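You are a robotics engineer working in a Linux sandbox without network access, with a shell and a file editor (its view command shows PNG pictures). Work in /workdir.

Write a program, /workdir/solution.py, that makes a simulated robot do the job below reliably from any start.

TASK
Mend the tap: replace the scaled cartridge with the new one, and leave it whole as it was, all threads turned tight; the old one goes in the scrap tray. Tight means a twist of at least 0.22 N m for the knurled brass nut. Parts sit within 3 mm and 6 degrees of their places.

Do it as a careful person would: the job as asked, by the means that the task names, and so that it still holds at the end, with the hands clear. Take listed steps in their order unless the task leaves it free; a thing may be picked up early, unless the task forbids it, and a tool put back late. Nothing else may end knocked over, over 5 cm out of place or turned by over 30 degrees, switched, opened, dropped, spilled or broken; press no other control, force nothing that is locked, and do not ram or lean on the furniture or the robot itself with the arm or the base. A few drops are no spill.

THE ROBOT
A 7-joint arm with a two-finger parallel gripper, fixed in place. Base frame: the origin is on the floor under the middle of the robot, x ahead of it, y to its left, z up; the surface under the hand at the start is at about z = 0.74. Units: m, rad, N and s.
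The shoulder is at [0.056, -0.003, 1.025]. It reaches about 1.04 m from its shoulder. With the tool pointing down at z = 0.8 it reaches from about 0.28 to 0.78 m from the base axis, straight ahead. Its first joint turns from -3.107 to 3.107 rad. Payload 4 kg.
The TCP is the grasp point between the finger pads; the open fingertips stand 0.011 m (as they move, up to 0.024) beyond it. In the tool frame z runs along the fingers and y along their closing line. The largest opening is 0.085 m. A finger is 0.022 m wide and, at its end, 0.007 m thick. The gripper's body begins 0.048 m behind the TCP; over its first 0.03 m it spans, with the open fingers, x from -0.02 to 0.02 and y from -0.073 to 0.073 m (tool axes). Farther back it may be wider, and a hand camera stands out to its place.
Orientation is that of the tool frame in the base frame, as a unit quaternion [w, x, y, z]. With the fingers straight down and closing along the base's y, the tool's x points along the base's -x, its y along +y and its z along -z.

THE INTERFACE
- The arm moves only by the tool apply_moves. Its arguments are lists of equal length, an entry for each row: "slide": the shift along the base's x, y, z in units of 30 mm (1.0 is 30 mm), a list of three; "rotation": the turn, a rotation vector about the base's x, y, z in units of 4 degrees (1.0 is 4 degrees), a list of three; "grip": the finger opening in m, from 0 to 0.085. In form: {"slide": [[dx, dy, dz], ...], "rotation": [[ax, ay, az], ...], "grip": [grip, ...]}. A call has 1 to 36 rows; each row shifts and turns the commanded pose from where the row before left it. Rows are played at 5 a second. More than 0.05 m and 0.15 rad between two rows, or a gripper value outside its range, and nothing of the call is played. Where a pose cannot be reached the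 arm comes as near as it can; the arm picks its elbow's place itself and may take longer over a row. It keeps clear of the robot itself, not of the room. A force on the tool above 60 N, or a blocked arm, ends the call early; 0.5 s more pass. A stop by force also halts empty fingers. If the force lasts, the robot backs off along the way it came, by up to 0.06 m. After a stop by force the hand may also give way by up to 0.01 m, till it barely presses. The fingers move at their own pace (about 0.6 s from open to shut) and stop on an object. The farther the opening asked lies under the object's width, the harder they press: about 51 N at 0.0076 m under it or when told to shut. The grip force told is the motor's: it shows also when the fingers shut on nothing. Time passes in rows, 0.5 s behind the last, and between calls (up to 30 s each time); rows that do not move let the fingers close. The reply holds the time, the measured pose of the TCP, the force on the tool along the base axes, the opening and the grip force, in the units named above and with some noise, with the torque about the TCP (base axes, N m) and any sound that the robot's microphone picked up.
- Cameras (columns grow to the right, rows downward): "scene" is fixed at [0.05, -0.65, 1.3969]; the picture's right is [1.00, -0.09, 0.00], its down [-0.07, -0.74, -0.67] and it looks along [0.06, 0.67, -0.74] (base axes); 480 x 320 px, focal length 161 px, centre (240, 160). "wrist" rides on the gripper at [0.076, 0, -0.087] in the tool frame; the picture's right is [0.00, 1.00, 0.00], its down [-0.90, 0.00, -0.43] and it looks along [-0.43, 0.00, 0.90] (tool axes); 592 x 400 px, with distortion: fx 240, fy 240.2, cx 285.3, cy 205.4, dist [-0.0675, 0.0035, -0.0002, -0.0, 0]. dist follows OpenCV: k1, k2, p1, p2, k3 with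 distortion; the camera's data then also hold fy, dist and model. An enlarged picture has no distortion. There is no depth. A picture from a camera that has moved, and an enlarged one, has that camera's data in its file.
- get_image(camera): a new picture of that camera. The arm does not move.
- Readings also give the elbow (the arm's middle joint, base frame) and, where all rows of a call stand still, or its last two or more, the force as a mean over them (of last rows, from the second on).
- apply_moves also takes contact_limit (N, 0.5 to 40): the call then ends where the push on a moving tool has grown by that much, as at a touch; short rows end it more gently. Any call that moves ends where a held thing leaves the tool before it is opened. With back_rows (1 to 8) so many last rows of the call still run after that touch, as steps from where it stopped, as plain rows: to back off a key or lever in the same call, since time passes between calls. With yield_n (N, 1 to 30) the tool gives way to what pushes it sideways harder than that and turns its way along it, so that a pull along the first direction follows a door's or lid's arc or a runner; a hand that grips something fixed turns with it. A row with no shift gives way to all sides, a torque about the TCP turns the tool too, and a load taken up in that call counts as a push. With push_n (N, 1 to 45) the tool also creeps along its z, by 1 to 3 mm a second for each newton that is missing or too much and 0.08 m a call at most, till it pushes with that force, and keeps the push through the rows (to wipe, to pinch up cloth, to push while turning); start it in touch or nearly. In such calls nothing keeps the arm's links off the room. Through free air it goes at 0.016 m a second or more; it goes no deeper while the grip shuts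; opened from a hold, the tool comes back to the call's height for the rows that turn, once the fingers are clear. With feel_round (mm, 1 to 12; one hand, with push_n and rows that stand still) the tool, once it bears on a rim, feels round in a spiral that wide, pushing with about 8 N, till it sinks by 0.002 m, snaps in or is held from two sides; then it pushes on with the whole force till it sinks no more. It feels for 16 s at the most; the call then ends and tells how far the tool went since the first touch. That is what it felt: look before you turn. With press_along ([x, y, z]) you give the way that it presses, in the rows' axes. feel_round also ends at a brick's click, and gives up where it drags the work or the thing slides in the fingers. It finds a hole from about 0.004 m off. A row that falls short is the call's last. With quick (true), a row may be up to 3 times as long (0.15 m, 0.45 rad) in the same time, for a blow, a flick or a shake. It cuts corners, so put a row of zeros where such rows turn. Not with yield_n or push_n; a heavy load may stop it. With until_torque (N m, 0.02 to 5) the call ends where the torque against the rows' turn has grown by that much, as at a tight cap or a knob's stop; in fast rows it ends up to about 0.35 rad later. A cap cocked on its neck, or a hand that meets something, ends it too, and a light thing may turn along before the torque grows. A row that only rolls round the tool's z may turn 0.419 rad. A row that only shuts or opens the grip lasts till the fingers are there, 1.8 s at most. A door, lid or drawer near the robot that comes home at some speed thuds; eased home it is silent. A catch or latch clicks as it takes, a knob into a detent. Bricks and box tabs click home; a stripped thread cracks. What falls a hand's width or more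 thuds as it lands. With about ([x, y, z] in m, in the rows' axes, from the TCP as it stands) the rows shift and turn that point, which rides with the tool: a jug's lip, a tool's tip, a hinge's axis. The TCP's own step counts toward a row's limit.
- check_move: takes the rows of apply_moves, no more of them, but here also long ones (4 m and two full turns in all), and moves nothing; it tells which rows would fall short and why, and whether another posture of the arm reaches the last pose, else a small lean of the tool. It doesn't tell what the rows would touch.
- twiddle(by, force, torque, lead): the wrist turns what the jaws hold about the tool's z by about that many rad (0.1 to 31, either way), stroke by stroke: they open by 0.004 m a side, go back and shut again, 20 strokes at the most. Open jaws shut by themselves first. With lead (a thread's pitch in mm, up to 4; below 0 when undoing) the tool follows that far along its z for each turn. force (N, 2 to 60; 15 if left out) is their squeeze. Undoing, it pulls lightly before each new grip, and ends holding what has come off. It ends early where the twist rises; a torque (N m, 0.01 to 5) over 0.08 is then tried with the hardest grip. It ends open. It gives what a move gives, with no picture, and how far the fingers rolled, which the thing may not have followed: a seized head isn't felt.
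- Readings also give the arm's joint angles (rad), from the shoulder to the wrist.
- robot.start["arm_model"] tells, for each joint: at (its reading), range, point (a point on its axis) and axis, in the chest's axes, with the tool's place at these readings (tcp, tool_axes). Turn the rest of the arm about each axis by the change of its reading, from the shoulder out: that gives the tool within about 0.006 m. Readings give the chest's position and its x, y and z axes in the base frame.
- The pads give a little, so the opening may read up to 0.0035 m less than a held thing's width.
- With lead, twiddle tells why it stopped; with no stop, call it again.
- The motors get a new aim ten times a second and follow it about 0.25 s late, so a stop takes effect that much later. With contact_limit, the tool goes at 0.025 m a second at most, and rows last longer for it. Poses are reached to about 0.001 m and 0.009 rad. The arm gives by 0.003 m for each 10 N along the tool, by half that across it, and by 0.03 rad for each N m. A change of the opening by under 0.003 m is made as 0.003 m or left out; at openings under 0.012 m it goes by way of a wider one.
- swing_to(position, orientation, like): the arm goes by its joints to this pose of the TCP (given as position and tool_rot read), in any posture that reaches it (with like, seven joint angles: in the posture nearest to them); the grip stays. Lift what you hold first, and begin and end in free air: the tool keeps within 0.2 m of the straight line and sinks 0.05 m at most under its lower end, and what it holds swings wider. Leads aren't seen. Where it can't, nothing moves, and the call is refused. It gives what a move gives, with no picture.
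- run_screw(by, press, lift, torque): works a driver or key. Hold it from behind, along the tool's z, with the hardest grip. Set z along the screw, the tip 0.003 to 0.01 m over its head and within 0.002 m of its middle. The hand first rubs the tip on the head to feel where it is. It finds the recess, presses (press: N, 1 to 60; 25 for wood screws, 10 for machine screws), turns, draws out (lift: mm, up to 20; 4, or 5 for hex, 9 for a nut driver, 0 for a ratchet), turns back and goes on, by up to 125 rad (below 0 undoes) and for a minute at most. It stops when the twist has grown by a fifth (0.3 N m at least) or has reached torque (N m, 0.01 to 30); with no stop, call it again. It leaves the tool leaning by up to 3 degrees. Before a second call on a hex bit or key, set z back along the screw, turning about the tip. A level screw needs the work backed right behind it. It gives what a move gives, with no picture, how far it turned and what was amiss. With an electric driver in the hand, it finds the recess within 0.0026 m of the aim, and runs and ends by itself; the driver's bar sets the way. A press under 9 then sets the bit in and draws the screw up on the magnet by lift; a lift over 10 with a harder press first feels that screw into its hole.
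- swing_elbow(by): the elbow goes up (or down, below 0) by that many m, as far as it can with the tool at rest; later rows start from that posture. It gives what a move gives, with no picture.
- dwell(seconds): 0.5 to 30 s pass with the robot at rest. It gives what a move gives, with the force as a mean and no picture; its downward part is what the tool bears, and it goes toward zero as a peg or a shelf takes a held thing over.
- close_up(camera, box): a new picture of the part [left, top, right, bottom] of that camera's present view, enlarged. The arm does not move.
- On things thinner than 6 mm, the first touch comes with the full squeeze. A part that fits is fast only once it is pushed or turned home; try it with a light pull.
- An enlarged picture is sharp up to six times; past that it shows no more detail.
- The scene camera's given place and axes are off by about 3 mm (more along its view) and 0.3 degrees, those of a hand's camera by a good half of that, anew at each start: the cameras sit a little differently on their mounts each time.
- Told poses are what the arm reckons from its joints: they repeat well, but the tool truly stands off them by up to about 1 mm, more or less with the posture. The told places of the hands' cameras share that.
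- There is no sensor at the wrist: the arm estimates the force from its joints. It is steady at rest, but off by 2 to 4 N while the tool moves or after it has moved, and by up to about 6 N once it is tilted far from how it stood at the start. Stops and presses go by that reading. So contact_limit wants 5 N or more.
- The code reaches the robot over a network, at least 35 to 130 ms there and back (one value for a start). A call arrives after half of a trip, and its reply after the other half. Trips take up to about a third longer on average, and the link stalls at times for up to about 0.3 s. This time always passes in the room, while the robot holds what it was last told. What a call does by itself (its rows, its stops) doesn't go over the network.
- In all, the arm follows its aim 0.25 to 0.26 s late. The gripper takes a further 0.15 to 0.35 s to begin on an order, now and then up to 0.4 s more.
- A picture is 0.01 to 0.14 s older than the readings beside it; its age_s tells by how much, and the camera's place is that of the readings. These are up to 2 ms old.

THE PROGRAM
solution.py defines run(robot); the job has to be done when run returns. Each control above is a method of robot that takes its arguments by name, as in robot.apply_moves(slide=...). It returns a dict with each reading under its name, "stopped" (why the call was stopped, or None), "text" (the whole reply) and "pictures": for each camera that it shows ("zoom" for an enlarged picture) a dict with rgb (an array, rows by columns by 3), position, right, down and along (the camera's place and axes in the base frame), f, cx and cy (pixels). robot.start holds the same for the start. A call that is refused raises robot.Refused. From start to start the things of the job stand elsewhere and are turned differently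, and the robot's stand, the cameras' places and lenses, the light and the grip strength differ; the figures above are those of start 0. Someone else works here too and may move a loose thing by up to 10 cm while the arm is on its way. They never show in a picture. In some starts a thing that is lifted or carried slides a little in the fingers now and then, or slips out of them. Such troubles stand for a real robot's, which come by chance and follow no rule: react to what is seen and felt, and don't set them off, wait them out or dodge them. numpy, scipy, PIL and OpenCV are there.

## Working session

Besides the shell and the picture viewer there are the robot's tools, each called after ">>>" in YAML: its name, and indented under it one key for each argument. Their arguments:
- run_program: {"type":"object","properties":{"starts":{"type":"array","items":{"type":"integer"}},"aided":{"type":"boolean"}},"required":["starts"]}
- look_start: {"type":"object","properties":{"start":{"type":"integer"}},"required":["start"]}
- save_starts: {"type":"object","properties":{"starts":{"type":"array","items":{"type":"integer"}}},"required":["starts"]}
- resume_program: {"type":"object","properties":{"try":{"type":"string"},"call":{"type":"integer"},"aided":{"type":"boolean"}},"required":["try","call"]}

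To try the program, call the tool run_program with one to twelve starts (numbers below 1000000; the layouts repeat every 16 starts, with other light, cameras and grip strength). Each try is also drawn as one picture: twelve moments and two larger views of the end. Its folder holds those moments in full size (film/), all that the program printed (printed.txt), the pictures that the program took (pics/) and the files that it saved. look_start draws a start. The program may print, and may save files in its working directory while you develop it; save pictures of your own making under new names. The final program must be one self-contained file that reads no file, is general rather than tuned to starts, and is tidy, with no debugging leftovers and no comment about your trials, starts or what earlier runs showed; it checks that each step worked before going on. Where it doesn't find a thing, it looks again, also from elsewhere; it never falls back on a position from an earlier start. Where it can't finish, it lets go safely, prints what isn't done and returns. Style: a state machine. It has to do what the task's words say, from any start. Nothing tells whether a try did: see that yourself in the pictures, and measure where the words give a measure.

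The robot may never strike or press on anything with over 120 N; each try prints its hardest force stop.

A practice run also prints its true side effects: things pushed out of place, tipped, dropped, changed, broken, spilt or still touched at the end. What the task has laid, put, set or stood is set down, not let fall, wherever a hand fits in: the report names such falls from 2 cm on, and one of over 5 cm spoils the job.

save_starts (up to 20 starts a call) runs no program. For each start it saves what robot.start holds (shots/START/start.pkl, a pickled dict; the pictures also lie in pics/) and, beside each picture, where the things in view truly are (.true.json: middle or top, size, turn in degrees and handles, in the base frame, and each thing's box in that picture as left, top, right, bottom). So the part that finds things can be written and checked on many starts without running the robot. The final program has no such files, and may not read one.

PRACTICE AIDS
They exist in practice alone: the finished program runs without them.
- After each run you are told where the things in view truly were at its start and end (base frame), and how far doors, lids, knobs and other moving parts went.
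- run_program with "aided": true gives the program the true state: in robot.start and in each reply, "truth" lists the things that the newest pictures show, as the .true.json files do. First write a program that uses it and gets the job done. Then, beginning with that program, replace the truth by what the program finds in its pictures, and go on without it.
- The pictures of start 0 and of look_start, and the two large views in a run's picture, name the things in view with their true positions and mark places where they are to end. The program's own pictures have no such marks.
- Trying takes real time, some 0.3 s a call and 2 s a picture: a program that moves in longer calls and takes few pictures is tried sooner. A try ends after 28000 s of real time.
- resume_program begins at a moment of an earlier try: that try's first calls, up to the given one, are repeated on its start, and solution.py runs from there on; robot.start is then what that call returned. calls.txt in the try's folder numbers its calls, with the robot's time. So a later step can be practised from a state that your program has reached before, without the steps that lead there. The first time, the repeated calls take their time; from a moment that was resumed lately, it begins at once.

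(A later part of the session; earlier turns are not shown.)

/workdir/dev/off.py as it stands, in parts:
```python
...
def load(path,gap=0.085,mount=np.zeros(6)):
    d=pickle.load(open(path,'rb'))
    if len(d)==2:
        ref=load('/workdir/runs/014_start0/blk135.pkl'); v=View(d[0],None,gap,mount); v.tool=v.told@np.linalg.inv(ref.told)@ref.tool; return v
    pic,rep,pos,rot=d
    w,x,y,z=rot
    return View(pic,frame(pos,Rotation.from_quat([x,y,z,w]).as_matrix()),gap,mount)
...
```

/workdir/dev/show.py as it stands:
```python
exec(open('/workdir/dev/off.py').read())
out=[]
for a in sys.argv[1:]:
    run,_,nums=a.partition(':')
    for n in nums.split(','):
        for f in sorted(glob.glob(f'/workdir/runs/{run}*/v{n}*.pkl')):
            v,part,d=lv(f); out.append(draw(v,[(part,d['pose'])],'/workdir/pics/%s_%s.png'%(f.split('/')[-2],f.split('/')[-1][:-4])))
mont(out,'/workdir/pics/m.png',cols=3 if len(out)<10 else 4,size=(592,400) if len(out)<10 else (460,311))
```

>>> run_program:
  starts: [1,4,6,7,8,9,10,11]
  aided: true

```text
start 1: the program ran to its end; ended at 195 s after 125 calls; force stops 0; side effects: none; picture: runs/020_start1/film.png
truly, at the start (base frame, m): new cartridge middle [0.668, -0.373, 0.779], turned 155.0 degrees; chrome dome middle [0.559, -0.488, 0.848], turned -135.0 degrees; tap lever middle [0.535, -0.464, 0.886], turned -135.0 degrees; scrap tray top [0.37, -0.617, 0.744], turned -135.0 degrees
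truly, at the end (base frame, m): 
) y135.0 t0.2 d 1.8 0.0 -3.6 0.67 T(558 -489 898) y-225 t0
park dome #50 76s
     #51 heard: thud Fz -0.4
     #51 stopped in row 7: the held thing left the tool; the commanded pose is now the measured one Fz -0.4
park: the part has slipped out of the fingers
recover dome #51 78s
pick dome #53 81s
     #55 out of reach, approached as far as the arm can: row 1 Fz -0.7
    v05_stand_dome (377.4 -432.5 740.0) y0.0 t0.0 0.00 T(667 -320 740) y-167 t179
    v06_stand_dome (493.9 -431.7 740.0) y0.0 t0.0 0.17 T(667 -320 740) y-167 t179
    v07_stand_dome (677.0 -318.4 740.0) y-0.0 t0.0 0.23 T(667 -320 740) y-167 t179
    v08_stand_dome (540.0 -554.7 740.0) y-0.0 t0.0 0.17 T(667 -320 740) y-167 t179
    v09_stand_dome (425.6 -19.7 740.0) y-0.0 t0.0 0.19 T(667 -320 740) y-167 t179
    v10_stand_dome (441.2 -20.1 740.0) y0.0 t0.0 0.19 T(667 -320 740) y-167 t179
    v11_stand_dome (663.8 -377.5 740.0) y-0.0 t0.0 0.37 T(667 -320 740) y-167 t179
    v12_stand_dome (672.3 -313.1 740.0) y0.0 t0.0 0.23 T(667 -320 740) y-167 t179
    v13_stand_dome (666.5 -376.2 740.0) y0.0 t0.0 0.35 T(667 -320 740) y-167 t179
    v14_stand_dome (399.4 180.3 740.0) y-0.0 t0.0 0.21 T(667 -320 740) y-167 t179
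    v15_stand_dome (29.9 -388.4 740.0) y0.0 t0.0 0.22 T(667 -320 740) y-167 t179
    v16_stand_dome (25.9 -352.9 740.0) y0.0 t0.0 0.21 T(667 -320 740) y-167 t179
    v17_stand_dome (-290.4 -739.5 740.0) y0.0 t0.0 0.16 T(667 -320 740) y-167 t179
pick: the dome is not to be seen
recover dome #94 147s
pick dome #96 149s
     #98 out of reach, approached as far as the arm can: row 1 Fz -0.4
     #99 out of reach, approached as far as the arm can: row 1 Fz -0.4
    v18_stand_dome (377.4 -432.5 740.0) y0.0 t0.0 0.00 T(667 -320 740) y-167 t179
    v19_stand_dome (492.9 -427.1 740.0) y0.0 t0.0 0.16 T(667 -320 740) y-167 t179
    v20_stand_dome (665.4 -331.6 740.0) y-0.0 t0.0 0.23 T(667 -320 740) y-167 t179
    v21_stand_dome (663.4 -374.9 740.0) y-0.0 t0.0 0.33 T(667 -320 740) y-167 t179
    v22_stand_dome (424.6 -22.6 740.0) y0.0 t0.0 0.17 T(667 -320 740) y-167 t179
    v23_stand_dome (439.3 -22.6 740.0) y0.0 t0.0 0.21 T(667 -320 740) y-167 t179
    v24_stand_dome (665.9 -377.0 740.0) y-0.0 t0.0 0.44 T(667 -320 740) y-167 t179
pick: the dome is no longer where it was
Not done: dome to the bench, limit ring to the bench, nut to the bench, old cartridge to the tray, new cartridge to the tap, nut to the tap, limit ring to the tap, dome to the tap, lever to the tap
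END 195s 125 calls; steps left 9

start 4: the program ran to its end; ended at 714 s after 288 calls; force stops 0; side effects: none; picture: runs/020_start4/film.png
truly, at the start (base frame, m): new cartridge middle [0.331, -0.215, 0.779], turned 34.0 degrees; chrome dome middle [0.382, -0.453, 0.848], turned -135.0 degrees; tap lever middle [0.358, -0.429, 0.886], turned -135.0 degrees; scrap tray top [0.193, -0.582, 0.744], turned -135.0 degrees
truly, at the end (base frame, m): new cartridge middle [0.383, -0.454, 0.847], turned -136.0 degrees; red limit ring middle [0.383, -0.452, 0.863], turned -132.0 degrees; knurled brass nut middle [0.382, -0.453, 0.841], turned 30.0 degrees; chrome dome middle [0.382, -0.453, 0.848], turned -134.0 degrees; tap lever middle [0.358, -0.429, 0.886], turned -135.0 degrees; scaled cartridge middle [0.193, -0.584, 0.783], turned -167.0 degrees; scrap tray top [0.193, -0.582, 0.744], turned -135.0 degrees; scrap tray middle [0.193, -0.582, 0.755], turned -135.0 degrees
truly, parts that move: plumbing tool box lid turns from 0 (shut) to 105 (open) degrees: -0 at the start, -0 to -0 on the way, -0 at the end
8 -214.1 760.3) y124.2 t0.7 d -0.1 0.0 -0.4 0.88 T(331 -214 760) y124 t0
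fit new cartridge #136 361s
    v14_held_new (384.4 -450.6 851.4) y-44.8 t0.2 d -1.2 0.2 -0.1 0.61 T(385 -452 850) y-45 t1
press_home new cartridge #158 394s
    proud -1.0
pick nut #170 413s
    v15_stand_nut (535.9 -425.4 740.3) y-0.0 t0.0 0.79 T(535 -426 740) y-44 t0
    v16_held_nut (537.5 -424.4 760.5) y-0.0 t0.0 d 0.0 -1.4 0.3 0.72 T(536 -425 760) y-44 t0
fit nut #180 426s
    v17_held_nut (383.4 -450.2 900.0) y-12.5 t0.2 d -0.0 -0.2 -0.2 0.71 T(382 -451 900) y-56 t0
     #186 the tool went since the first touch: [0.0002, -0.0013, -0.0099] Fz 1.3
     #186 stopped in row 3: it sank and bears again, or is held from two sides; the commanded pose is now the measured one Fz 1.3
screw_on nut #188 446s
     #192 stopped: the twist at the wrist rose to the torque asked for Fz -0.6
     #193 stopped: the twist at the wrist rose to the torque asked for Fz -0.4
press_home nut #193 560s
    proud -0.2
pick limit ring #199 574s
    v18_stand_limit (183.1 -407.2 740.1) y0.0 t0.0 0.85 T(183 -408 740) y-242 t0
    v19_held_limit (185.6 -406.7 760.2) y0.0 t0.0 d 0.3 -0.9 -0.3 0.79 T(184 -407 760) y-241 t0
fit limit ring #209 587s
    v20_held_limit (383.7 -451.9 900.0) y19.1 t0.1 d 0.4 0.1 0.1 0.71 T(382 -452 899) y-222 t0
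press_home limit ring #217 602s
    proud -0.4
pick dome #223 611s
    v21_stand_dome (553.2 -216.9 739.8) y0.0 t0.0 0.83 T(553 -218 740) y-194 t0
    v22_held_dome (554.9 -215.4 760.5) y0.0 t0.1 d 0.4 -1.0 -0.2 0.65 T(554 -216 760) y-194 t0
fit dome #233 626s
    v23_held_dome (382.2 -451.0 899.7) y-30.8 t0.3 d -0.5 0.1 -0.3 0.70 T(381 -452 899) y-224 t0
press_home dome #240 643s
     #250 heard: snap Fz 26.2
     #251 stopped in row 5: the held thing left the tool; the commanded pose is now the measured one Fz -0.2
    proud 0.3
pick lever #253 662s
    v24_stand_lever (506.6 -329.3 740.0) y145.2 t0.0 0.62 T(479 -312 740) y-216 t0
    v25_held_lever (507.6 -328.8 760.5) y145.0 t0.0 d 0.2 -0.7 -0.2 0.43 T(480 -310 760) y-215 t0
fit lever #263 675s
    v26_held_lever (382.6 -451.7 900.4) y134.2 t0.1 d -0.2 -0.1 0.5 0.65 T(358 -429 900) y-225 t0
     #269 the tool went since the first touch: [-0.0001, 0.0001, -0.0101] Fz -0.6
     #269 stopped in row 3: it sank and bears again, or is held from two sides; the commanded pose is now the measured one Fz -0.6
press_home lever #271 690s
     #284 heard: snap Fz 40.9
    proud 0.9
withdraw  #286 711s
END 714s 288 calls; steps left 0

start 6: the program ran to its end; ended at 15 s after 14 calls; force stops 0; side effects: none; picture: runs/020_start6/film.png
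truly, at the start (base frame, m): new cartridge middle [0.532, -0.097, 0.779], turned -54.0 degrees; chrome dome middle [0.453, -0.382, 0.848], turned -135.0 degrees; tap lever middle [0.429, -0.358, 0.886], turned -135.0 degrees; scrap tray top [0.264, -0.511, 0.744], turned -135.0 degrees
truly, at the end (base frame, m): new cartridge middle [0.532, -0.097, 0.779], turned -54.0 degrees; chrome dome middle [0.453, -0.382, 0.848], turned -135.0 degrees; tap lever middle [0.429, -0.358, 0.886], turned -135.0 degrees; scrap tray top [0.264, -0.511, 0.744], turned -135.0 degrees; scrap tray middle [0.264, -0.511, 0.755], turned -135.0 degrees
survey lever #0 0s
     #2 out of reach, approached as far as the arm can: row 17 (row 17: joint 1 at its end (1 is at the shoulder); short by 0.008 m and 0.052 rad) Fz 1.2
     #3 out of reach, approached as far as the arm can: row 1 (row 1: joint 1 at its end (1 is at the shoulder); short by 0.015 m and 0.087 rad) Fz 0.6
     #4 out of reach, approached as far as the arm can: row 1 (row 1: joint 1 at its end (1 is at the shoulder); short by 0.015 m and 0.087 rad) Fz -1.2
survey: the hand cannot get to where it has to go
recover lever #4 7s
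survey lever #5 8s
     #7 out of reach, approached as far as the arm can: row 1 (row 1: joint 1 at its end (1 is at the shoulder); short by 0.015 m and 0.087 rad) Fz 0.0
     #8 out of reach, approached as far as the arm can: row 1 (row 1: joint 1 at its end (1 is at the shoulder); short by 0.015 m and 0.087 rad) Fz -0.7
     #9 out of reach, approached as far as the arm can: row 1 (row 1: joint 1 at its end (1 is at the shoulder); short by 0.015 m and 0.087 rad) Fz -1.3
survey: the hand cannot get to where it has to go
recover lever #9 11s
survey lever #10 12s
     #12 out of reach, approached as far as the arm can: row 1 (row 1: joint 1 at its end (1 is at the shoulder); short by 0.014 m and 0.087 rad) Fz -0.8
     #13 out of reach, approached as far as the arm can: row 1 (row 1: joint 1 at its end (1 is at the shoulder); short by 0.014 m and 0.07 rad) Fz -0.7
     #14 out of reach, approached as far as the arm can: row 1 (row 1: joint 1 at its end (1 is at the shoulder); short by 0.014 m and 0.087 rad) Fz 0.5
survey: the hand cannot get to where it has to go
Not done: lever to the bench, dome to the bench, limit ring to the bench, nut to the bench, old cartridge to the tray, new cartridge to the tap, nut to the tap, limit ring to the tap, dome to the tap, lever to the tap
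END 15s 14 calls; steps left 10

start 7: the program ran to its end; ended at 182 s after 123 calls; force stops 0; side effects: none; picture: runs/020_start7/film.png
truly, at the start (base frame, m): new cartridge middle [0.298, -0.328, 0.779], turned -179.0 degrees; chrome dome middle [0.417, -0.417, 0.848], turned -135.0 degrees; tap lever middle [0.394, -0.394, 0.886], turned -135.0 degrees; scrap tray top [0.229, -0.547, 0.744], turned -135.0 degrees
truly, at the end (base frame, m): new cartridge middle [0.298, -0.328, 0.779], turned -179.0 degrees; red limit ring middle [0.417, -0.417, 0.863], turned -142.0 degrees; knurled brass nut middle [0.417, -0.417, 0.841], turned -135.0 degrees; chrome dome middle [0.417, -0.417, 0.848], turned -135.0 degrees; tap lever middle [0.516, -0.23, 0.752], turned -51.0 degrees; scaled cartridge middle [0.418, -0.418, 0.847], turned -135.0 degrees; scrap tray top [0.229, -0.547, 0.744], turned -135.0 degrees; scrap tray middle [0.229, -0.547, 0.755], turned -135.0 degrees; leaflet middle [0.612, -0.685, 0.873], turned -139.0 degrees
740.0) y-152.2 t0.0 0.20 T(516 -230 731) y-141 t175
    v05_stand_lever (483.9 -253.8 740.0) y36.4 t0.0 0.22 T(516 -230 731) y-141 t175
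    v06_stand_lever (545.7 -206.3 740.0) y-142.2 t0.0 0.18 T(516 -230 731) y-141 t175
    v07_stand_lever (370.6 136.4 740.0) y39.5 t0.0 0.20 T(516 -230 731) y-141 t175
    v08_stand_lever (452.0 163.9 740.0) y-133.2 t0.0 0.28 T(516 -230 731) y-141 t175
    v09_stand_lever (339.4 197.9 740.0) y178.9 t0.0 0.23 T(516 -230 731) y-141 t175
    v10_stand_lever (391.3 164.9 740.0) y37.5 t0.0 0.18 T(516 -230 731) y-141 t175
    v11_stand_lever (391.8 216.4 740.0) y50.6 t0.0 0.15 T(516 -230 731) y-141 t175
    v12_stand_lever (364.4 -488.9 740.0) y130.8 t0.0 0.18 T(516 -230 731) y-141 t175
    v13_stand_lever (428.0 -412.4 740.0) y145.1 t0.0 0.24 T(516 -230 731) y-141 t175
    v14_stand_lever (344.8 -474.4 740.0) y-38.6 t0.0 0.21 T(516 -230 731) y-141 t175
    v15_stand_lever (520.7 -382.7 740.0) y132.7 t0.0 0.17 T(516 -230 731) y-141 t175
    v16_stand_lever (-15.7 -477.2 740.0) y0.0 t0.0 0.00 T(516 -230 731) y-141 t175
    v17_stand_lever (-53.2 -342.6 740.0) y42.4 t0.0 0.35 T(516 -230 731) y-141 t175
pick: the lever is not to be seen
recover lever #84 124s
pick lever #86 126s
     #88 out of reach, approached as far as the arm can: row 1 Fz -1.2
    v18_stand_lever (419.2 -409.9 740.0) y134.2 t0.0 0.27 T(516 -230 731) y-141 t175
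    v19_stand_lever (484.5 -253.7 740.0) y36.7 t0.0 0.36 T(516 -230 731) y-141 t175
    v20_stand_lever (552.1 -210.1 740.0) y-151.7 t0.0 0.13 T(516 -230 731) y-141 t175
    v21_stand_lever (496.7 -245.5 740.0) y37.7 t0.0 0.31 T(516 -230 731) y-141 t175
    v22_stand_lever (611.9 -10.4 740.0) y0.0 t0.0 0.00 T(516 -230 731) y-141 t175
    v23_stand_lever (616.5 26.4 740.0) y0.0 t0.0 0.00 T(516 -230 731) y-141 t175
    v24_stand_lever (366.9 138.6 740.0) y37.4 t0.0 0.16 T(516 -230 731) y-141 t175
    v25_stand_lever (448.8 165.9 740.0) y-127.8 t0.0 0.17 T(516 -230 731) y-141 t175
    v26_stand_lever (338.7 193.6 740.0) y39.3 t0.0 0.18 T(516 -230 731) y-141 t175
    v27_stand_lever (393.0 165.2 740.0) y37.3 t0.0 0.20 T(516 -230 731) y-141 t175
    v28_stand_lever (400.8 218.7 740.0) y50.8 t0.0 0.16 T(516 -230 731) y-141 t175
pick: the lever is not to be seen
Not done: lever to the bench, dome to the bench, limit ring to the bench, nut to the bench, old cartridge to the tray, new cartridge to the tap, nut to the tap, limit ring to the tap, dome to the tap, lever to the tap
END 181s 123 calls; steps left 10

start 8: the program ran to its end; ended at 711 s after 287 calls; force stops 0; side effects: none; picture: runs/020_start8/film.png
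truly, at the start (base frame, m): new cartridge middle [0.591, -0.34, 0.779], turned -17.0 degrees; chrome dome middle [0.453, -0.523, 0.848], turned -135.0 degrees; tap lever middle [0.429, -0.5, 0.886], turned -135.0 degrees; scrap tray top [0.264, -0.653, 0.744], turned -135.0 degrees
truly, at the end (base frame, m): new cartridge middle [0.454, -0.525, 0.847], turned -136.0 degrees; red limit ring middle [0.453, -0.523, 0.863], turned -134.0 degrees; knurled brass nut middle [0.453, -0.523, 0.842], turned 35.0 degrees; chrome dome middle [0.453, -0.523, 0.848], turned -132.0 degrees; tap lever middle [0.429, -0.5, 0.886], turned -134.0 degrees; scaled cartridge middle [0.264, -0.655, 0.783], turned -163.0 degrees; scrap tray top [0.264, -0.653, 0.744], turned -135.0 degrees; scrap tray middle [0.264, -0.653, 0.755], turned -135.0 degrees
2s
    v11_held_old (262.8 -652.7 779.3) y-72.7 t0.3 d 0.4 0.6 0.2 0.78 T(263 -655 779) y-73 t1
     #124 out of reach, approached as far as the arm can: row 1 Fz 0.1
pick new cartridge #126 351s
    v12_stand_new (590.6 -340.3 740.2) y72.4 t0.0 0.85 T(591 -340 740) y73 t0
    v13_held_new (590.3 -340.4 760.8) y72.7 t0.5 d -0.2 -0.6 0.1 0.88 T(592 -339 761) y73 t0
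fit new cartridge #136 367s
    v14_held_new (453.1 -521.9 851.3) y-45.4 t0.2 d -0.4 0.2 -0.2 0.73 T(454 -524 851) y-45 t1
press_home new cartridge #158 398s
    proud -1.2
pick nut #171 416s
    v15_stand_nut (350.1 -305.9 740.2) y-0.0 t0.0 0.75 T(350 -307 740) y-49 t0
    v16_held_nut (352.9 -304.8 760.1) y0.0 t0.1 d 0.5 -0.4 -0.0 0.77 T(353 -306 760) y-49 t0
fit nut #181 430s
    v17_held_nut (454.0 -520.9 898.8) y-6.7 t0.4 d 0.2 -0.1 0.1 0.69 T(454 -522 899) y-56 t0
     #187 the tool went since the first touch: [-0.002, -0.0014, -0.0097] Fz 1.9
     #187 stopped in row 3: it sank and bears again, or is held from two sides; the commanded pose is now the measured one Fz 1.9
screw_on nut #189 450s
     #194 stopped: the twist at the wrist rose to the torque asked for Fz -1.3
press_home nut #194 568s
    proud -0.4
pick limit ring #200 577s
    v18_stand_limit (286.7 -418.0 740.1) y0.0 t0.0 0.80 T(287 -419 740) y-233 t0
    v19_held_limit (288.1 -418.3 760.5) y0.0 t0.0 d 0.2 -0.6 -0.2 0.78 T(288 -419 760) y-233 t0
fit limit ring #210 590s
    v20_held_limit (452.9 -522.4 897.4) y8.4 t0.3 d 0.1 0.4 -0.2 0.75 T(453 -523 897) y-224 t0
press_home limit ring #217 603s
    proud -0.6
pick dome #223 611s
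    v21_stand_dome (190.0 -528.8 739.9) y0.0 t0.0 0.56 T(190 -529 740) y-248 t0
    v22_held_dome (190.6 -529.1 759.6) y0.1 t0.1 d 0.5 -0.6 -0.1 0.82 T(190 -530 760) y-248 t0
fit dome #233 625s
    v23_held_dome (452.7 -522.6 898.7) y23.1 t0.1 d -0.3 -0.0 -0.1 0.74 T(453 -524 899) y-225 t0
press_home dome #240 642s
     #250 heard: snap Fz 21.4
     #251 stopped in row 5: the held thing left the tool; the commanded pose is now the measured one Fz -1.0
    proud -0.2
pick lever #253 660s
    v24_stand_lever (476.3 -368.7 740.0) y137.1 t0.0 0.64 T(453 -347 740) y-222 t0
    v25_held_lever (476.7 -367.8 759.1) y137.2 t0.0 d -0.1 -0.4 0.4 0.64 T(452 -347 760) y-222 t0
fit lever #263 674s
    v26_held_lever (453.0 -522.4 900.2) y135.3 t0.4 d -0.0 0.1 -0.0 0.71 T(429 -501 901) y-224 t0
press_home lever #270 686s
     #283 heard: snap Fz 33.0
    proud 0.9
withdraw  #285 706s
END 710s 287 calls; steps left 0

start 9: the program ran to its end; ended at 737 s after 312 calls; force stops 0; side effects: none; picture: runs/020_start9/film.png
truly, at the start (base frame, m): new cartridge middle [0.48, -0.657, 0.779], turned 173.0 degrees; chrome dome middle [0.453, -0.523, 0.848], turned -135.0 degrees; tap lever middle [0.429, -0.5, 0.886], turned -135.0 degrees; scrap tray top [0.264, -0.653, 0.744], turned -135.0 degrees
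truly, at the end (base frame, m): new cartridge middle [0.454, -0.524, 0.847], turned -135.0 degrees; red limit ring middle [0.453, -0.524, 0.863], turned -134.0 degrees; knurled brass nut middle [0.453, -0.523, 0.842], turned 36.0 degrees; chrome dome middle [0.453, -0.523, 0.848], turned -138.0 degrees; tap lever middle [0.429, -0.5, 0.886], turned -134.0 degrees; scaled cartridge middle [0.263, -0.655, 0.783], turned -163.0 degrees; scrap tray top [0.264, -0.653, 0.744], turned -135.0 degrees; scrap tray middle [0.264, -0.653, 0.755], turned -135.0 degrees
-655.7 740.2) y-96.4 t0.0 0.67 T(480 -657 740) y263 t0
    v13_held_new (478.5 -656.0 761.4) y-96.6 t0.1 d 0.2 1.1 0.1 0.82 T(480 -657 761) y263 t0
fit new cartridge #140 361s
park new cartridge #140 361s
    v14_held_new (364.2 -383.5 774.3) y-51.3 t0.3 d -0.7 -0.5 -0.3 0.81 T(367 -385 774) y-51 t0
pick new cartridge #148 374s
    v15_stand_new (364.0 -384.1 740.3) y-51.4 t0.0 0.81 T(366 -385 740) y-51 t0
    v16_held_new (364.0 -384.3 760.2) y-51.4 t0.7 d -0.8 0.3 -0.0 0.75 T(366 -386 760) y-51 t1
fit new cartridge #159 386s
    v17_held_new (451.4 -523.9 851.9) y-45.0 t0.6 d -0.3 -0.2 -0.2 0.75 T(454 -525 851) y-45 t1
press_home new cartridge #177 410s
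    proud -1.1
pick nut #190 427s
    v18_stand_nut (573.0 -304.8 740.3) y0.0 t0.0 0.83 T(574 -304 740) y-29 t0
    v19_held_nut (573.4 -305.3 760.6) y-0.0 t0.5 d -0.1 0.5 0.4 0.75 T(574 -305 760) y-29 t0
fit nut #200 440s
    v20_held_nut (451.2 -524.1 899.9) y-22.5 t0.4 d -0.1 0.6 -0.6 0.71 T(453 -524 899) y-52 t1
screw_on nut #207 456s
     #212 stopped: the twist at the wrist rose to the torque asked for Fz 0.6
press_home nut #212 571s
    proud -0.5
pick limit ring #218 580s
    v21_stand_limit (269.0 -385.2 740.1) y0.0 t0.0 0.92 T(270 -385 740) y-233 t0
    v22_held_limit (269.2 -385.8 760.7) y-0.0 t0.2 d 0.2 0.4 -0.2 0.82 T(270 -385 760) y-233 t0
fit limit ring #228 593s
    v23_held_limit (452.4 -523.7 897.4) y8.3 t0.1 d 0.1 0.1 -0.2 0.79 T(453 -523 897) y-225 t0
press_home limit ring #235 606s
    proud -0.5
pick dome #241 614s
    v24_stand_dome (251.4 -501.0 739.8) y0.0 t0.0 0.81 T(253 -501 740) y-241 t0
    v25_held_dome (250.8 -501.0 760.0) y0.0 t0.1 d 0.2 0.7 -0.4 0.83 T(252 -501 760) y-240 t0
fit dome #251 629s
    v26_held_dome (451.1 -524.5 899.9) y15.6 t0.2 d -0.4 -0.2 0.4 0.81 T(452 -524 900) y-225 t0
     #257 the tool went since the first touch: [0.0, 0.0001, -0.0001] Fz 9.6
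press_home dome #259 662s
     #273 heard: snap Fz 33.2
     #274 stopped in row 7: the held thing left the tool; the commanded pose is now the measured one Fz 1.6
    proud -0.2
pick lever #276 685s
    v27_stand_lever (461.0 -353.2 740.1) y139.2 t0.0 0.64 T(437 -332 740) y-222 t0
    v28_held_lever (461.4 -354.1 761.1) y137.6 t1.1 d 0.6 0.1 -0.5 0.62 T(438 -332 760) y-221 t0
fit lever #286 698s
    v29_held_lever (450.9 -524.0 902.1) y135.0 t0.5 d 0.0 0.1 -0.2 0.68 T(428 -501 900) y-224 t1
press_home lever #293 710s
     #308 heard: snap Fz 43.2
    proud 0.6
withdraw  #310 733s
END 737s 312 calls; steps left 0

start 10: the program ran to its end; ended at 707 s after 284 calls; force stops 0; side effects: none; picture: runs/020_start10/film.png
truly, at the start (base frame, m): new cartridge middle [0.445, -0.29, 0.779], turned 60.0 degrees; chrome dome middle [0.523, -0.452, 0.848], turned -135.0 degrees; tap lever middle [0.5, -0.429, 0.886], turned -135.0 degrees; scrap tray top [0.335, -0.582, 0.744], turned -135.0 degrees
truly, at the end (base frame, m): new cartridge middle [0.525, -0.454, 0.847], turned -136.0 degrees; red limit ring middle [0.524, -0.452, 0.863], turned -134.0 degrees; knurled brass nut middle [0.523, -0.452, 0.841], turned -157.0 degrees; chrome dome middle [0.523, -0.452, 0.848], turned -135.0 degrees; tap lever middle [0.5, -0.429, 0.887], turned -135.0 degrees; scaled cartridge middle [0.335, -0.584, 0.783], turned -155.0 degrees; scrap tray top [0.335, -0.582, 0.744], turned -135.0 degrees; scrap tray middle [0.335, -0.582, 0.755], turned -135.0 degrees
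 of reach, approached as far as the arm can: row 1 Fz 0.9
pick new cartridge #126 350s
    v12_stand_new (446.4 -292.3 740.5) y149.3 t0.0 0.82 T(445 -290 740) y150 t0
    v13_held_new (446.3 -292.1 760.3) y150.3 t0.6 d -0.6 0.9 0.2 0.82 T(445 -291 760) y149 t0
fit new cartridge #136 366s
    v14_held_new (520.1 -455.6 855.5) y-44.5 t2.8 d 5.5 -0.6 -4.4 0.51 T(525 -453 850) y-46 t1
     #142 the tool went since the first touch: [-0.0036, -0.0023, -0.0136] Fz 1.0
     #142 stopped in row 3: it sank and bears again, or is held from two sides; the commanded pose is now the measured one Fz 1.0
press_home new cartridge #159 403s
    proud -1.2
pick nut #171 421s
    v15_stand_nut (468.9 -169.2 740.3) y0.0 t0.0 0.78 T(468 -168 740) y-214 t0
    v16_held_nut (469.1 -170.1 760.9) y-0.0 t0.0 d 0.2 0.4 0.1 0.73 T(468 -169 760) y-214 t0
fit nut #181 434s
    v17_held_nut (524.3 -452.5 899.8) y-22.0 t0.2 d 0.3 -0.3 -0.2 0.78 T(524 -452 899) y-236 t0
screw_on nut #188 450s
     #193 stopped: the twist at the wrist rose to the torque asked for Fz 0.7
press_home nut #193 566s
    proud -0.4
pick limit ring #199 575s
    v18_stand_limit (325.3 -331.6 740.1) y-0.0 t0.0 0.86 T(325 -330 740) y-232 t0
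    v19_held_limit (325.7 -332.3 761.8) y0.0 t0.1 d -0.2 0.2 -0.2 0.80 T(325 -331 761) y-232 t0
fit limit ring #209 588s
    v20_held_limit (524.9 -453.8 898.5) y7.3 t0.3 d 0.2 0.2 -0.0 0.76 T(524 -452 898) y-224 t0
press_home limit ring #216 602s
    proud -0.5
pick dome #222 610s
    v21_stand_dome (342.0 -442.0 739.8) y0.0 t0.0 0.98 T(342 -441 740) y-238 t0
    v22_held_dome (343.2 -441.1 760.4) y-0.0 t0.0 d 0.8 -0.0 -0.1 0.84 T(343 -440 760) y-238 t0
fit dome #232 624s
    v23_held_dome (525.6 -452.3 899.2) y13.1 t0.2 d -0.0 0.4 -0.0 0.85 T(525 -451 899) y-225 t0
     #238 the tool went since the first touch: [-0.0025, -0.001, -0.0177] Fz 2.0
     #238 stopped in row 3: it sank and bears again, or is held from two sides; the commanded pose is now the measured one Fz 2.0
press_home dome #240 644s
     #249 heard: snap Fz 19.6
    proud -0.0
pick lever #252 660s
    v24_stand_lever (581.7 -268.5 740.0) y151.7 t0.0 0.58 T(552 -251 740) y-208 t0
    v25_held_lever (581.1 -267.3 760.4) y151.5 t0.0 d -0.3 0.5 0.3 0.61 T(552 -251 760) y-208 t0
fit lever #262 674s
    v26_held_lever (525.3 -453.2 901.0) y135.9 t0.1 d -0.0 -0.3 -0.2 0.69 T(501 -429 900) y-224 t0
press_home lever #269 686s
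     #280 heard: snap Fz 27.6
    proud 0.9
withdraw  #282 703s
END 707s 284 calls; steps left 0

start 11: the program ran to its end; ended at 769 s after 318 calls; force stops 0; side effects: none; picture: runs/020_start11/film.png
truly, at the start (base frame, m): new cartridge middle [0.349, -0.294, 0.779], turned -104.0 degrees; chrome dome middle [0.488, -0.346, 0.848], turned -135.0 degrees; tap lever middle [0.464, -0.323, 0.886], turned -135.0 degrees; scrap tray top [0.299, -0.476, 0.744], turned -135.0 degrees
truly, at the end (base frame, m): new cartridge middle [0.489, -0.347, 0.847], turned -135.0 degrees; red limit ring middle [0.488, -0.346, 0.863], turned -136.0 degrees; knurled brass nut middle [0.488, -0.346, 0.841], turned 29.0 degrees; chrome dome middle [0.488, -0.346, 0.848], turned -136.0 degrees; tap lever middle [0.464, -0.323, 0.886], turned -134.0 degrees; scaled cartridge middle [0.3, -0.478, 0.783], turned -154.0 degrees; scrap tray top [0.299, -0.476, 0.744], turned -135.0 degrees; scrap tray middle [0.299, -0.476, 0.755], turned -135.0 degrees
6_held_nut (451.0 -497.5 760.5) y-0.0 t0.0 d -0.2 -0.1 0.3 0.73 T(451 -497 760) y-70 t0
fit nut #184 413s
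    v17_held_nut (487.2 -345.8 899.7) y12.9 t0.0 d 0.0 -0.1 -0.1 0.76 T(487 -345 899) y-57 t0
     #190 the tool went since the first touch: [-0.0007, 0.0002, -0.0022] Fz -0.3
     #190 stopped in row 3: it sank and bears again, or is held from two sides; the commanded pose is now the measured one Fz -0.3
fit: the nut does not go on
recover nut #190 436s
park nut #192 439s
    v18_held_nut (545.9 -433.3 774.9) y10.4 t9.2 d 0.2 0.3 -0.2 0.76 T(545 -432 769) y-58 t9
pick nut #199 449s
    v19_stand_nut (546.1 -433.4 740.3) y-0.0 t0.0 0.84 T(546 -433 740) y-58 t0
    v20_held_nut (545.9 -434.4 759.9) y-0.0 t0.2 d 0.4 0.2 0.0 0.78 T(546 -434 760) y-58 t0
fit nut #210 465s
    v21_held_nut (487.5 -346.1 899.3) y2.3 t0.1 d -0.2 0.2 -0.2 0.77 T(488 -346 899) y-56 t0
     #216 the tool went since the first touch: [-0.0017, 0.0009, -0.0098] Fz 0.7
     #216 stopped in row 3: it sank and bears again, or is held from two sides; the commanded pose is now the measured one Fz 0.7
screw_on nut #218 485s
     #223 stopped: the twist at the wrist rose to the torque asked for Fz 0.8
     #224 stopped: the twist at the wrist rose to the torque asked for Fz -1.0
press_home nut #224 627s
    proud -0.2
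pick limit ring #230 637s
    v22_stand_limit (482.5 -175.5 740.1) y-0.0 t0.0 0.86 T(482 -175 740) y-209 t0
    v23_held_limit (483.6 -175.5 760.7) y-0.0 t0.1 d 0.6 0.2 0.0 0.78 T(483 -175 760) y-210 t0
fit limit ring #240 649s
    v24_held_limit (487.9 -347.3 897.3) y-16.5 t0.1 d -0.0 0.1 -0.1 0.77 T(488 -347 897) y-226 t0
press_home limit ring #247 662s
    proud -0.2
pick dome #253 670s
    v25_stand_dome (593.4 -96.6 739.8) y-0.0 t0.0 1.00 T(593 -96 740) y-197 t0
    v26_held_dome (593.6 -96.9 760.5) y-0.0 t0.0 d 0.0 0.0 -0.1 0.81 T(594 -97 760) y-197 t0
fit dome #263 685s
    v27_held_dome (488.4 -347.5 899.4) y-28.5 t0.1 d 0.2 0.4 -0.0 0.88 T(489 -347 899) y-226 t0
press_home dome #270 702s
     #280 heard: snap Fz 26.6
    proud 0.2
pick lever #283 719s
    v28_stand_lever (612.9 -227.0 740.1) y156.3 t0.0 0.60 T(579 -212 740) y-204 t0
    v29_held_lever (609.7 -226.1 759.9) y154.6 t0.1 d -1.3 0.2 0.3 0.71 T(579 -212 760) y-204 t0
fit lever #293 733s
    v30_held_lever (489.7 -348.3 902.0) y135.3 t1.3 d -0.0 0.5 -0.7 0.70 T(466 -325 901) y-224 t0
press_home lever #301 745s
     #314 heard: snap Fz 39.9
    proud 1.1
withdraw  #316 765s
END 769s 318 calls; steps left 0
```

```bash
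cd /workdir && head -14 runs/020_start1/printed.txt | cut -c1-170; sed -n '/^4[0-9] /p;/^5[0-3] /p' runs/020_start1/log.txt | cut -c1-220; head -12 runs/020_start7/printed.txt | cut -c1-170;  sed -n '/^2[0-9] /p;/^3[0-6] /p' runs/020_start7/log.txt | cut -c1-220; sed -n '/^3[0-9] /p;/^4[0-1] /p' runs/017_start2/log.txt | cut -c1-220; grep -h "held_lever\|held_dome" runs/020_start{4,8,9,10,11}/printed.txt | grep "v0" | cut -c1-150
```

```text
survey lever #0 0s
measure_tap lever #4 6s
    v01_stand_new (669.0 -371.5 740.5) y-114.1 t0.0 0.83 T(668 -373 740) y245 t0
    tap (557.9 -489.1 740.0) y135.3 t0.0 mount [0.8 0.9 0.9] [-0.04  0.28 -0.38] tray (378.4 -616.5 744.0) y45.0 t0.0
grip_fitted lever #19 28s
     #30 heard: pop Fz -1.6
    v02_held_lever (557.9 -490.8 892.0) y134.6 t0.6 d -4.0 0.2 5.0 0.71 T(534 -466 898) y-225 t0
park lever #32 46s
    v03_held_lever (550.9 -303.4 774.6) y148.3 t0.8 d -0.2 0.1 0.1 0.63 T(522 -286 780) y-211 t1
grip_fitted dome #41 62s
     #48 heard: pop Fz -0.5
    v04_held_dome (557.1 -489.1 902.2) y135.0 t0.2 d 1.8 0.0 -3.6 0.67 T(558 -489 898) y-225 t0
park dome #50 76s
     #51 heard: thud Fz -0.4
40 apply_moves  d 0.0 0.0 0.0 p 544.9 -299.3 765.8 F -3.2 0.7 -0.4 M 0.06 -0.36 0.27 g 73.3 j3 0.99
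41 apply_moves  d 0.1 0.0 158.2 p 544.7 -300.7 924.4 F -2.8 -0.1 -0.6 M 0.08 -0.26 0.19 g 73.3 j3 1.10
42 apply_moves  d 0.0 0.0 0.0 p 544.5 -300.8 924.2 F -2.7 -0.1 -0.6 M 0.11 -0.22 0.21 g 80.6 j3 1.10
43 apply_moves  d 7.6 -184.5 0.0 p 552.3 -484.9 923.9 F -1.9 -0.1 0.1 M 0.13 -0.11 0.19 g 80.6 j3 1.04
44 apply_moves {'contact_limit': 12} d 0.0 0.0 -69.8 p 552.1 -484.7 853.6 F -1.2 1.2 0.4 M 0.06 -0.06 0.19 g 80.6 j3 0.98
45 apply_moves  d 0.0 0.0 0.0 p 553.3 -483.4 854.3 F -0.1 3.0 0.7 M 0.05 0.0 0.14 g 54.0 j3 0.98
46 apply_moves  d 0.0 0.0 4.0 p 553.3 -483.4 854.3 F 0.5 2.0 -3.7 M 0.0 -0.08 0.14 g 54.0 j3 0.98
47 apply_moves  d 0.0 0.0 4.0 p 553.4 -483.5 854.3 F 1.5 0.5 -9.2 M -0.02 -0.09 0.17 g 54.0 j3 0.98
48 apply_moves  d 0.0 0.0 4.0 p 552.9 -483.9 865.9 F -0.5 2.8 -0.5 M 0.28 -0.23 0.07 g 54.0 j3 0.98 heard: pop
49 apply_moves  d 0.4 -0.1 58.1 p 552.7 -484.9 924.6 F -1.8 -0.2 -2.3 M 0.07 -0.32 -0.02 g 54.0 j3 1.03
51 apply_moves  d -180.7 57.8 -0.3 p 373.6 -427.4 923.6 F -1.8 0.3 -0.4 M 0.2 -0.06 0.2 g 0.0 j3 1.22 heard: thud stopped in row 7: the held thing left the tool; the commanded pose is now the measured one
52 apply_moves  d 0.0 0.0 0.0 p 373.6 -427.5 923.6 F -1.7 0.3 -0.3 M 0.2 -0.06 0.19 g 0.0 j3 1.22
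53 apply_moves  d 0.0 0.0 0.0 p 373.6 -427.5 923.6 F -1.7 0.4 -0.3 M 0.18 -0.05 0.2 g 80.6 j3 1.22
survey lever #0 0s
measure_tap lever #4 5s
    v01_stand_new (297.5 -326.3 740.4) y-89.1 t0.0 0.88 T(298 -328 740) y-89 t0
    tap (417.2 -416.6 740.0) y134.8 t0.0 mount [0.3 2.9 1.1] [0.19 0.12 0.07] tray (236.4 -542.6 744.0) y45.0 t0.0
grip_fitted lever #22 32s
     #33 heard: pop Fz -2.3
     #34 stopped in row 2: the held thing left the tool; the commanded pose is now the measured one Fz -1.0
lift_off: the part has slipped out of the fingers
recover lever #34 53s
pick lever #36 56s
     #38 out of reach, approached as far as the arm can: row 1 Fz -1.6
    v02_stand_lever (409.8 -420.7 740.0) y133.3 t0.0 0.25 T(516 -230 731) y-141 t175
21 apply_moves  d -162.5 147.1 -120.2 p 253.8 -272.5 929.2 F -0.1 -0.9 -1.1 M 0.12 -0.22 0.02 g 85.1 j3 -0.34
23 apply_moves  d 152.8 -218.1 0.0 p 407.2 -491.0 928.2 F 0.6 -2.1 -1.1 M 0.24 0.01 -0.05 g 85.1 j3 -0.29
24 swing_elbow {'by': -0.035} d 0.0 0.0 0.0 p 406.9 -490.9 928.6 F 0.1 -2.2 -1.6 M 0.28 -0.13 -0.05 g 85.1 j3 -0.82
25 swing_elbow {'by': -0.035} d 0.0 0.0 0.0 p 406.9 -491.0 929.1 F -1.8 -1.7 -1.6 M 0.17 -0.43 0.01 g 85.1 j3 -1.10
26 swing_elbow {'by': -0.035} d 0.0 0.0 0.0 p 406.9 -490.8 929.4 F -0.8 -1.2 -2.2 M 0.1 -0.25 -0.11 g 85.1 j3 -1.33
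27 apply_moves  d 0.0 0.0 0.0 p 407.0 -490.7 929.3 F -0.7 -1.2 -2.1 M 0.09 -0.23 -0.11 g 73.1 j3 -1.33
28 apply_moves  d 4.3 80.2 0.4 p 411.6 -410.0 930.0 F 1.1 0.8 -1.5 M -0.03 -0.08 -0.11 g 73.1 j3 -1.37
29 apply_moves {'contact_limit': 12} d 0.0 0.0 -34.5 p 411.2 -410.1 895.1 F 1.2 -0.2 0.4 M 0.12 0.05 -0.06 g 73.1 j3 -1.31
30 apply_moves  d 0.0 0.0 0.0 p 410.2 -410.8 895.3 F -1.8 -0.3 -0.4 M 0.02 -0.02 -0.07 g 46.7 j3 -1.31
31 apply_moves  d 0.0 0.0 4.0 p 410.3 -410.8 895.3 F -1.0 -1.3 -8.5 M -0.01 -0.03 -0.06 g 46.7 j3 -1.31
32 apply_moves  d 0.0 0.0 4.0 p 410.3 -410.9 895.4 F 1.0 -2.6 -15.6 M -0.02 0.05 -0.03 g 46.7 j3 -1.31
33 apply_moves  d 0.0 0.0 4.0 p 410.9 -410.6 906.9 F -2.6 0.4 -2.3 M -0.25 -0.13 -0.28 g 46.7 j3 -1.33 heard: pop
34 apply_moves  d -0.3 0.0 16.7 p 413.9 -413.0 933.3 F 1.4 2.5 -1.0 M -0.26 0.11 -0.3 g 0.0 j3 -1.37 stopped in row 2: the held thing left the tool; the commanded pose is now the measured one
35 apply_moves  d 0.0 0.0 0.0 p 414.0 -413.1 933.2 F 1.5 2.4 -0.9 M -0.25 0.13 -0.31 g 0.0 j3 -1.37
36 apply_moves  d 0.0 0.0 0.0 p 414.0 -413.1 933.2 F 1.5 2.3 -0.9 M -0.25 0.13 -0.31 g 73.1 j3 -1.37
30 apply_moves  d 0.0 0.0 0.0 p 446.8 -517.6 895.6 F -0.1 0.7 1.7 M -0.21 0.19 -0.14 g 46.8 j3 -1.10
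31 apply_moves  d 0.0 0.0 4.0 p 446.8 -517.6 895.7 F 1.4 -0.4 -4.2 M -0.27 0.17 -0.15 g 46.8 j3 -1.10
32 apply_moves  d 0.0 0.0 4.0 p 446.9 -517.6 895.7 F 2.7 -1.5 -9.9 M -0.29 0.2 -0.12 g 46.8 j3 -1.10
33 apply_moves  d 0.0 0.0 4.0 p 446.9 -517.7 895.8 F 4.2 -2.6 -15.8 M -0.29 0.24 -0.12 g 46.8 j3 -1.10
34 apply_moves  d 0.0 0.0 4.0 p 446.9 -517.7 895.8 F 5.7 -3.8 -21.6 M -0.29 0.3 -0.09 g 46.8 j3 -1.10
35 apply_moves  d 0.0 0.0 4.0 p 447.8 -516.0 915.1 F 0.7 1.8 0.3 M -0.08 0.06 -0.07 g 46.8 j3 -1.12 heard: pop
36 apply_moves  d 0.5 0.6 8.7 p 447.8 -516.3 924.2 F -0.5 2.7 1.1 M -0.09 0.04 0.03 g 46.8 j3 -1.13
38 apply_moves  d 0.0 -0.3 5.0 p 447.9 -516.2 928.7 F -0.8 2.0 0.6 M -0.05 -0.15 0.1 g 46.8 j3 -1.14
39 apply_moves  d 24.2 154.3 0.0 p 472.0 -362.3 929.5 F 2.6 0.9 -1.5 M -0.12 -0.12 -0.04 g 46.8 j3 -1.25
40 apply_moves  d 0.0 0.0 -123.6 p 472.5 -363.0 918.5 F 0.0 2.3 1.7 M -0.01 -0.07 0.13 g 35.2 j3 -1.24 heard: thud stopped in row 1: the held thing left the tool; the commanded pose is now the measured one
41 apply_moves  d 0.0 0.0 0.0 p 472.6 -363.0 918.5 F 0.0 2.3 1.9 M 0.0 -0.05 0.13 g 0.0 j3 -1.24
    v02_held_lever (383.3 -451.4 898.5) y134.4 t0.6 d 0.3 -0.3 0.1 0.45 T(360 -429 897) y-225 t0
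    v03_held_lever (504.0 -328.4 771.5) y143.7 t3.7 d -3.0 -0.3 1.3 0.57 T(478 -311 773) y-216 t1
    v04_held_dome (383.0 -452.4 897.8) y135.1 t0.0 d 0.4 -0.2 -0.3 0.65 T(383 -453 897) y-225 t0
    v05_held_dome (552.5 -216.6 775.0) y165.5 t0.1 d 0.7 0.1 -0.7 0.79 T(553 -217 774) y-195 t0
    v02_held_lever (452.2 -522.3 893.2) y135.6 t3.2 d -3.1 -0.4 3.8 0.70 T(429 -499 898) y-225 t0
    v03_held_lever (478.1 -368.2 774.5) y138.7 t0.8 d 0.0 -0.1 0.3 0.72 T(453 -346 775) y-222 t3
    v04_held_dome (452.2 -522.1 900.9) y135.0 t1.9 d 0.9 -0.1 -2.5 0.71 T(453 -524 899) y-225 t0
    v05_held_dome (191.1 -529.1 772.3) y111.6 t0.6 d -1.2 -0.5 1.8 0.98 T(191 -530 771) y-248 t2
    v02_held_lever (451.5 -525.9 898.3) y135.7 t6.6 d 1.8 -0.3 2.2 0.63 T(427 -500 897) y-225 t1
    v03_held_lever (460.0 -353.7 775.1) y139.0 t1.0 d -0.3 0.2 -0.1 0.48 T(436 -331 773) y-222 t6
    v04_held_dome (451.6 -525.8 901.1) y134.9 t2.0 d 3.1 0.0 -1.2 0.69 T(452 -525 898) y-225 t0
    v05_held_dome (249.8 -494.5 775.1) y119.3 t6.2 d -1.8 0.3 -3.5 0.71 T(252 -498 770) y-241 t2
    v02_held_lever (524.2 -453.4 899.2) y136.4 t1.3 d 0.2 -0.1 0.0 0.52 T(500 -430 899) y-225 t0
    v03_held_lever (582.2 -267.2 771.4) y152.0 t0.8 d -1.5 0.2 2.3 0.60 T(552 -251 774) y-208 t0
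    v04_held_dome (525.5 -454.9 898.3) y135.2 t4.1 d 1.4 0.3 1.2 0.81 T(524 -453 898) y-225 t0
    v05_held_dome (342.3 -442.5 774.1) y122.0 t0.4 d 0.6 -0.2 0.1 1.00 T(342 -441 772) y-238 t4
    v02_held_lever (487.7 -348.0 898.9) y136.6 t1.5 d 0.1 -0.2 0.2 0.55 T(463 -324 898) y-225 t0
    v03_held_lever (609.7 -226.0 774.5) y158.1 t1.9 d -0.4 0.0 -0.0 0.46 T(579 -213 774) y-204 t1
    v04_held_dome (488.1 -347.1 899.1) y135.1 t0.1 d 0.3 0.1 -0.2 0.65 T(488 -347 899) y-225 t0
    v05_held_dome (592.8 -97.1 774.7) y163.7 t0.4 d -0.3 0.5 -0.2 0.98 T(593 -97 775) y-197 t0
```

```bash
cd /workdir && python3 - <<'EOF'
import pickle,numpy as np
for s in range(16):
    d=pickle.load(open(f'shots/{s}/start.pkl','rb'))
    print(s,np.round(d['position'],3),np.round(d['tool_rot'],2),d['joint angles'],d['chest position'],np.round(d['chest axes'][0],3))
print(d['arm_model'])
EOF
cat runs/020_start6/log.txt | cut -c1-250 | head -5; python3 dev/show.py 020_start1:02,03,04 020_start7:02 017_start2:02 020_start4:02,04 020_start8:02,04
```

```text
0 [ 0.169 -0.336  1.177] [0. 0. 1. 0.] [-0.897, 0.096, 0.419, 1.344, -0.04, 1.71, -1.833] [0.0001, -0.0001, 1.0249] [1. 0. 0.]
1 [ 0.176 -0.333  1.183] [-0. -0.  1. -0.] [-0.853, 0.096, 0.447, 1.326, -0.04, 1.728, -1.85] [-0.0001, -0.0, 1.0248] [1. 0. 0.]
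2 [ 0.359 -0.218  1.182] [0. 0. 1. 0.] [-0.421, 0.138, 0.26, 1.274, -0.037, 1.733, -2.468] [0.0, 0.0, 1.0246] [1. 0. 0.]
3 [ 0.222 -0.304  1.11 ] [ 0.  0.  1. -0.] [-1.065, 0.072, 0.021, 1.578, 0.0, 1.491, -2.056] [-0.0001, 0.0001, 1.0247] [1. 0. 0.]
4 [ 0.278 -0.253  1.115] [0. 0. 1. 0.] [-0.831, 0.047, 0.033, 1.588, -0.002, 1.506, -2.276] [0.0002, 0.0001, 1.0248] [1. 0. 0.]
5 [ 0.406 -0.217  1.13 ] [0. 0. 1. 0.] [-0.206, 0.23, 0.478, 1.344, -0.105, 1.592, -2.47] [-0.0, 0.0, 1.0247] [1. 0. 0.]
6 [ 0.373 -0.046  1.143] [0. 0. 1. 0.] [-2.143, -0.504, -1.229, 1.518, -0.485, 1.782, -2.292] [-0.0001, -0.0, 1.0248] [1. 0. 0.]
7 [ 0.228 -0.298  1.156] [-0.  0.  1.  0.] [-1.056, 0.07, 0.003, 1.435, 0.0, 1.639, -2.084] [-0.0001, -0.0001, 1.0247] [1. 0. 0.]
8 [ 0.269 -0.263  1.129] [0. 0. 1. 0.] [-0.864, 0.051, 0.04, 1.539, -0.002, 1.552, -2.236] [-0.0, 0.0001, 1.0249] [1. 0. 0.]
9 [ 0.46  -0.069  1.13 ] [0. 0. 1. 0.] [0.733, 0.585, 1.679, 1.368, -0.6, 1.799, -2.33] [-0.0002, 0.0001, 1.0248] [1. 0. 0.]
10 [ 0.376 -0.264  1.18 ] [0. 0. 1. 0.] [-0.56, 0.244, 0.201, 1.148, -0.049, 1.752, -2.396] [0.0002, -0.0001, 1.0249] [1. 0. 0.]
11 [ 0.368 -0.076  1.187] [0. 0. 1. 0.] [0.014, 0.01, 0.265, 1.398, -0.002, 1.733, -2.89] [0.0001, 0.0001, 1.0248] [1. 0. 0.]
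12 [ 0.391 -0.242  1.112] [ 0.  0.  1. -0.] [-0.237, 0.239, 0.531, 1.396, -0.12, 1.538, -2.382] [0.0, -0.0001, 1.0248] [1. 0. 0.]
13 [-0.011 -0.377  1.178] [0. 0. 1. 0.] [-1.482, 0.175, 0.36, 1.251, -0.061, 1.73, -1.316] [-0.0001, 0.0001, 1.0246] [1. 0. 0.]
14 [ 0.206 -0.315  1.126] [ 0. -0.  1.  0.] [-1.124, 0.077, 0.017, 1.522, -0.002, 1.543, -1.998] [0.0, -0.0001, 1.0248] [1. 0. 0.]
15 [ 0.37  -0.066  1.169] [-0.  0.  1.  0.] [-0.084, 0.009, 0.133, 1.456, 0.0, 1.679, -2.927] [-0.0, 0.0001, 1.0248] [1. 0. 0.]
{'at': [-0.08325, 0.00803, 0.13265, 1.45648, -0.0007, 1.67936, -2.92709], 'range': [[-3.05433, 3.05433], [-2.19911, 2.19911], [-3.05433, 3.05433], [0.03491, 2.53073], [-3.05433, 3.05433], [-2.04204, 2.04204], [-3.05433, 3.05433]], 'point': [[0.06, 0.0, -0.1284], [0.0596, -0.0054, 0.0], [0.0607, -0.0118, 0.2104], [0.0638, -0.0058, 0.4207], [0.2676, -0.0439, 0.4429], [0.3705, -0.0663, 0.4541], [0.3702, -0.0661, 0.2867]], 'axis': [[0.0, 0.0, 1.0], [0.0831, 0.9965, 0.0], [-0.008, 0.0007, -1.0], [0.2142, 0.9768, -0.0011], [-0.9713, 0.2129, -0.1062], [0.2141, 0.9768, -0.0004], [0.0021, -0.0001, 1.0]], 'slides': [False, False, False, False, False, False, False], 'tcp': [0.3699, -0.0661, 0.1446], 'tool_axes': [[-1.0, 0.0014, 0.0021], [0.0014, 1.0, 0.0001], [-0.0021, 0.0001, -1.0]]}
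2 apply_moves  d 25.2 -278.9 -213.5 p 395.0 -276.5 965.9 F -2.1 0.7 1.2 M 0.17 -0.3 -0.02 g 85.1 j3 -1.56 out of reach, approached as far as the arm can: row 17 (row 17: joint 1 at its end (1 is at the shoulder); short by 0.008 m and 0.052 rad)
3 apply_moves  d 3.3 -48.9 -36.1 p 394.9 -276.6 965.7 F -2.5 0.6 0.6 M 0.17 -0.35 -0.03 g 85.1 j3 -1.56 out of reach, approached as far as the arm can: row 1 (row 1: joint 1 at its end (1 is at the shoulder); short by 0.015 m and 0.087 rad)
4 apply_moves  d 3.4 -48.8 -35.9 p 395.5 -277.2 965.6 F -1.8 0.9 -1.2 M 0.11 -0.22 -0.06 g 85.1 j3 -1.56 out of reach, approached as far as the arm can: row 1 (row 1: joint 1 at its end (1 is at the shoulder); short by 0.015 m and 0.087 rad)
5 apply_moves  d 0.0 0.0 0.0 p 395.4 -277.3 965.7 F -1.8 0.8 -1.1 M 0.12 -0.22 -0.07 g 85.1 j3 -1.56
7 apply_moves  d 4.9 -52.1 -35.8 p 396.4 -278.0 965.0 F -0.8 0.1 0.0 M 0.2 -0.18 0.0 g 85.1 j3 -1.57 out of reach, approached as far as the arm can: row 1 (row 1: joint 1 at its end (1 is at the shoulder); short by 0.015 m and 0.087 rad)
```

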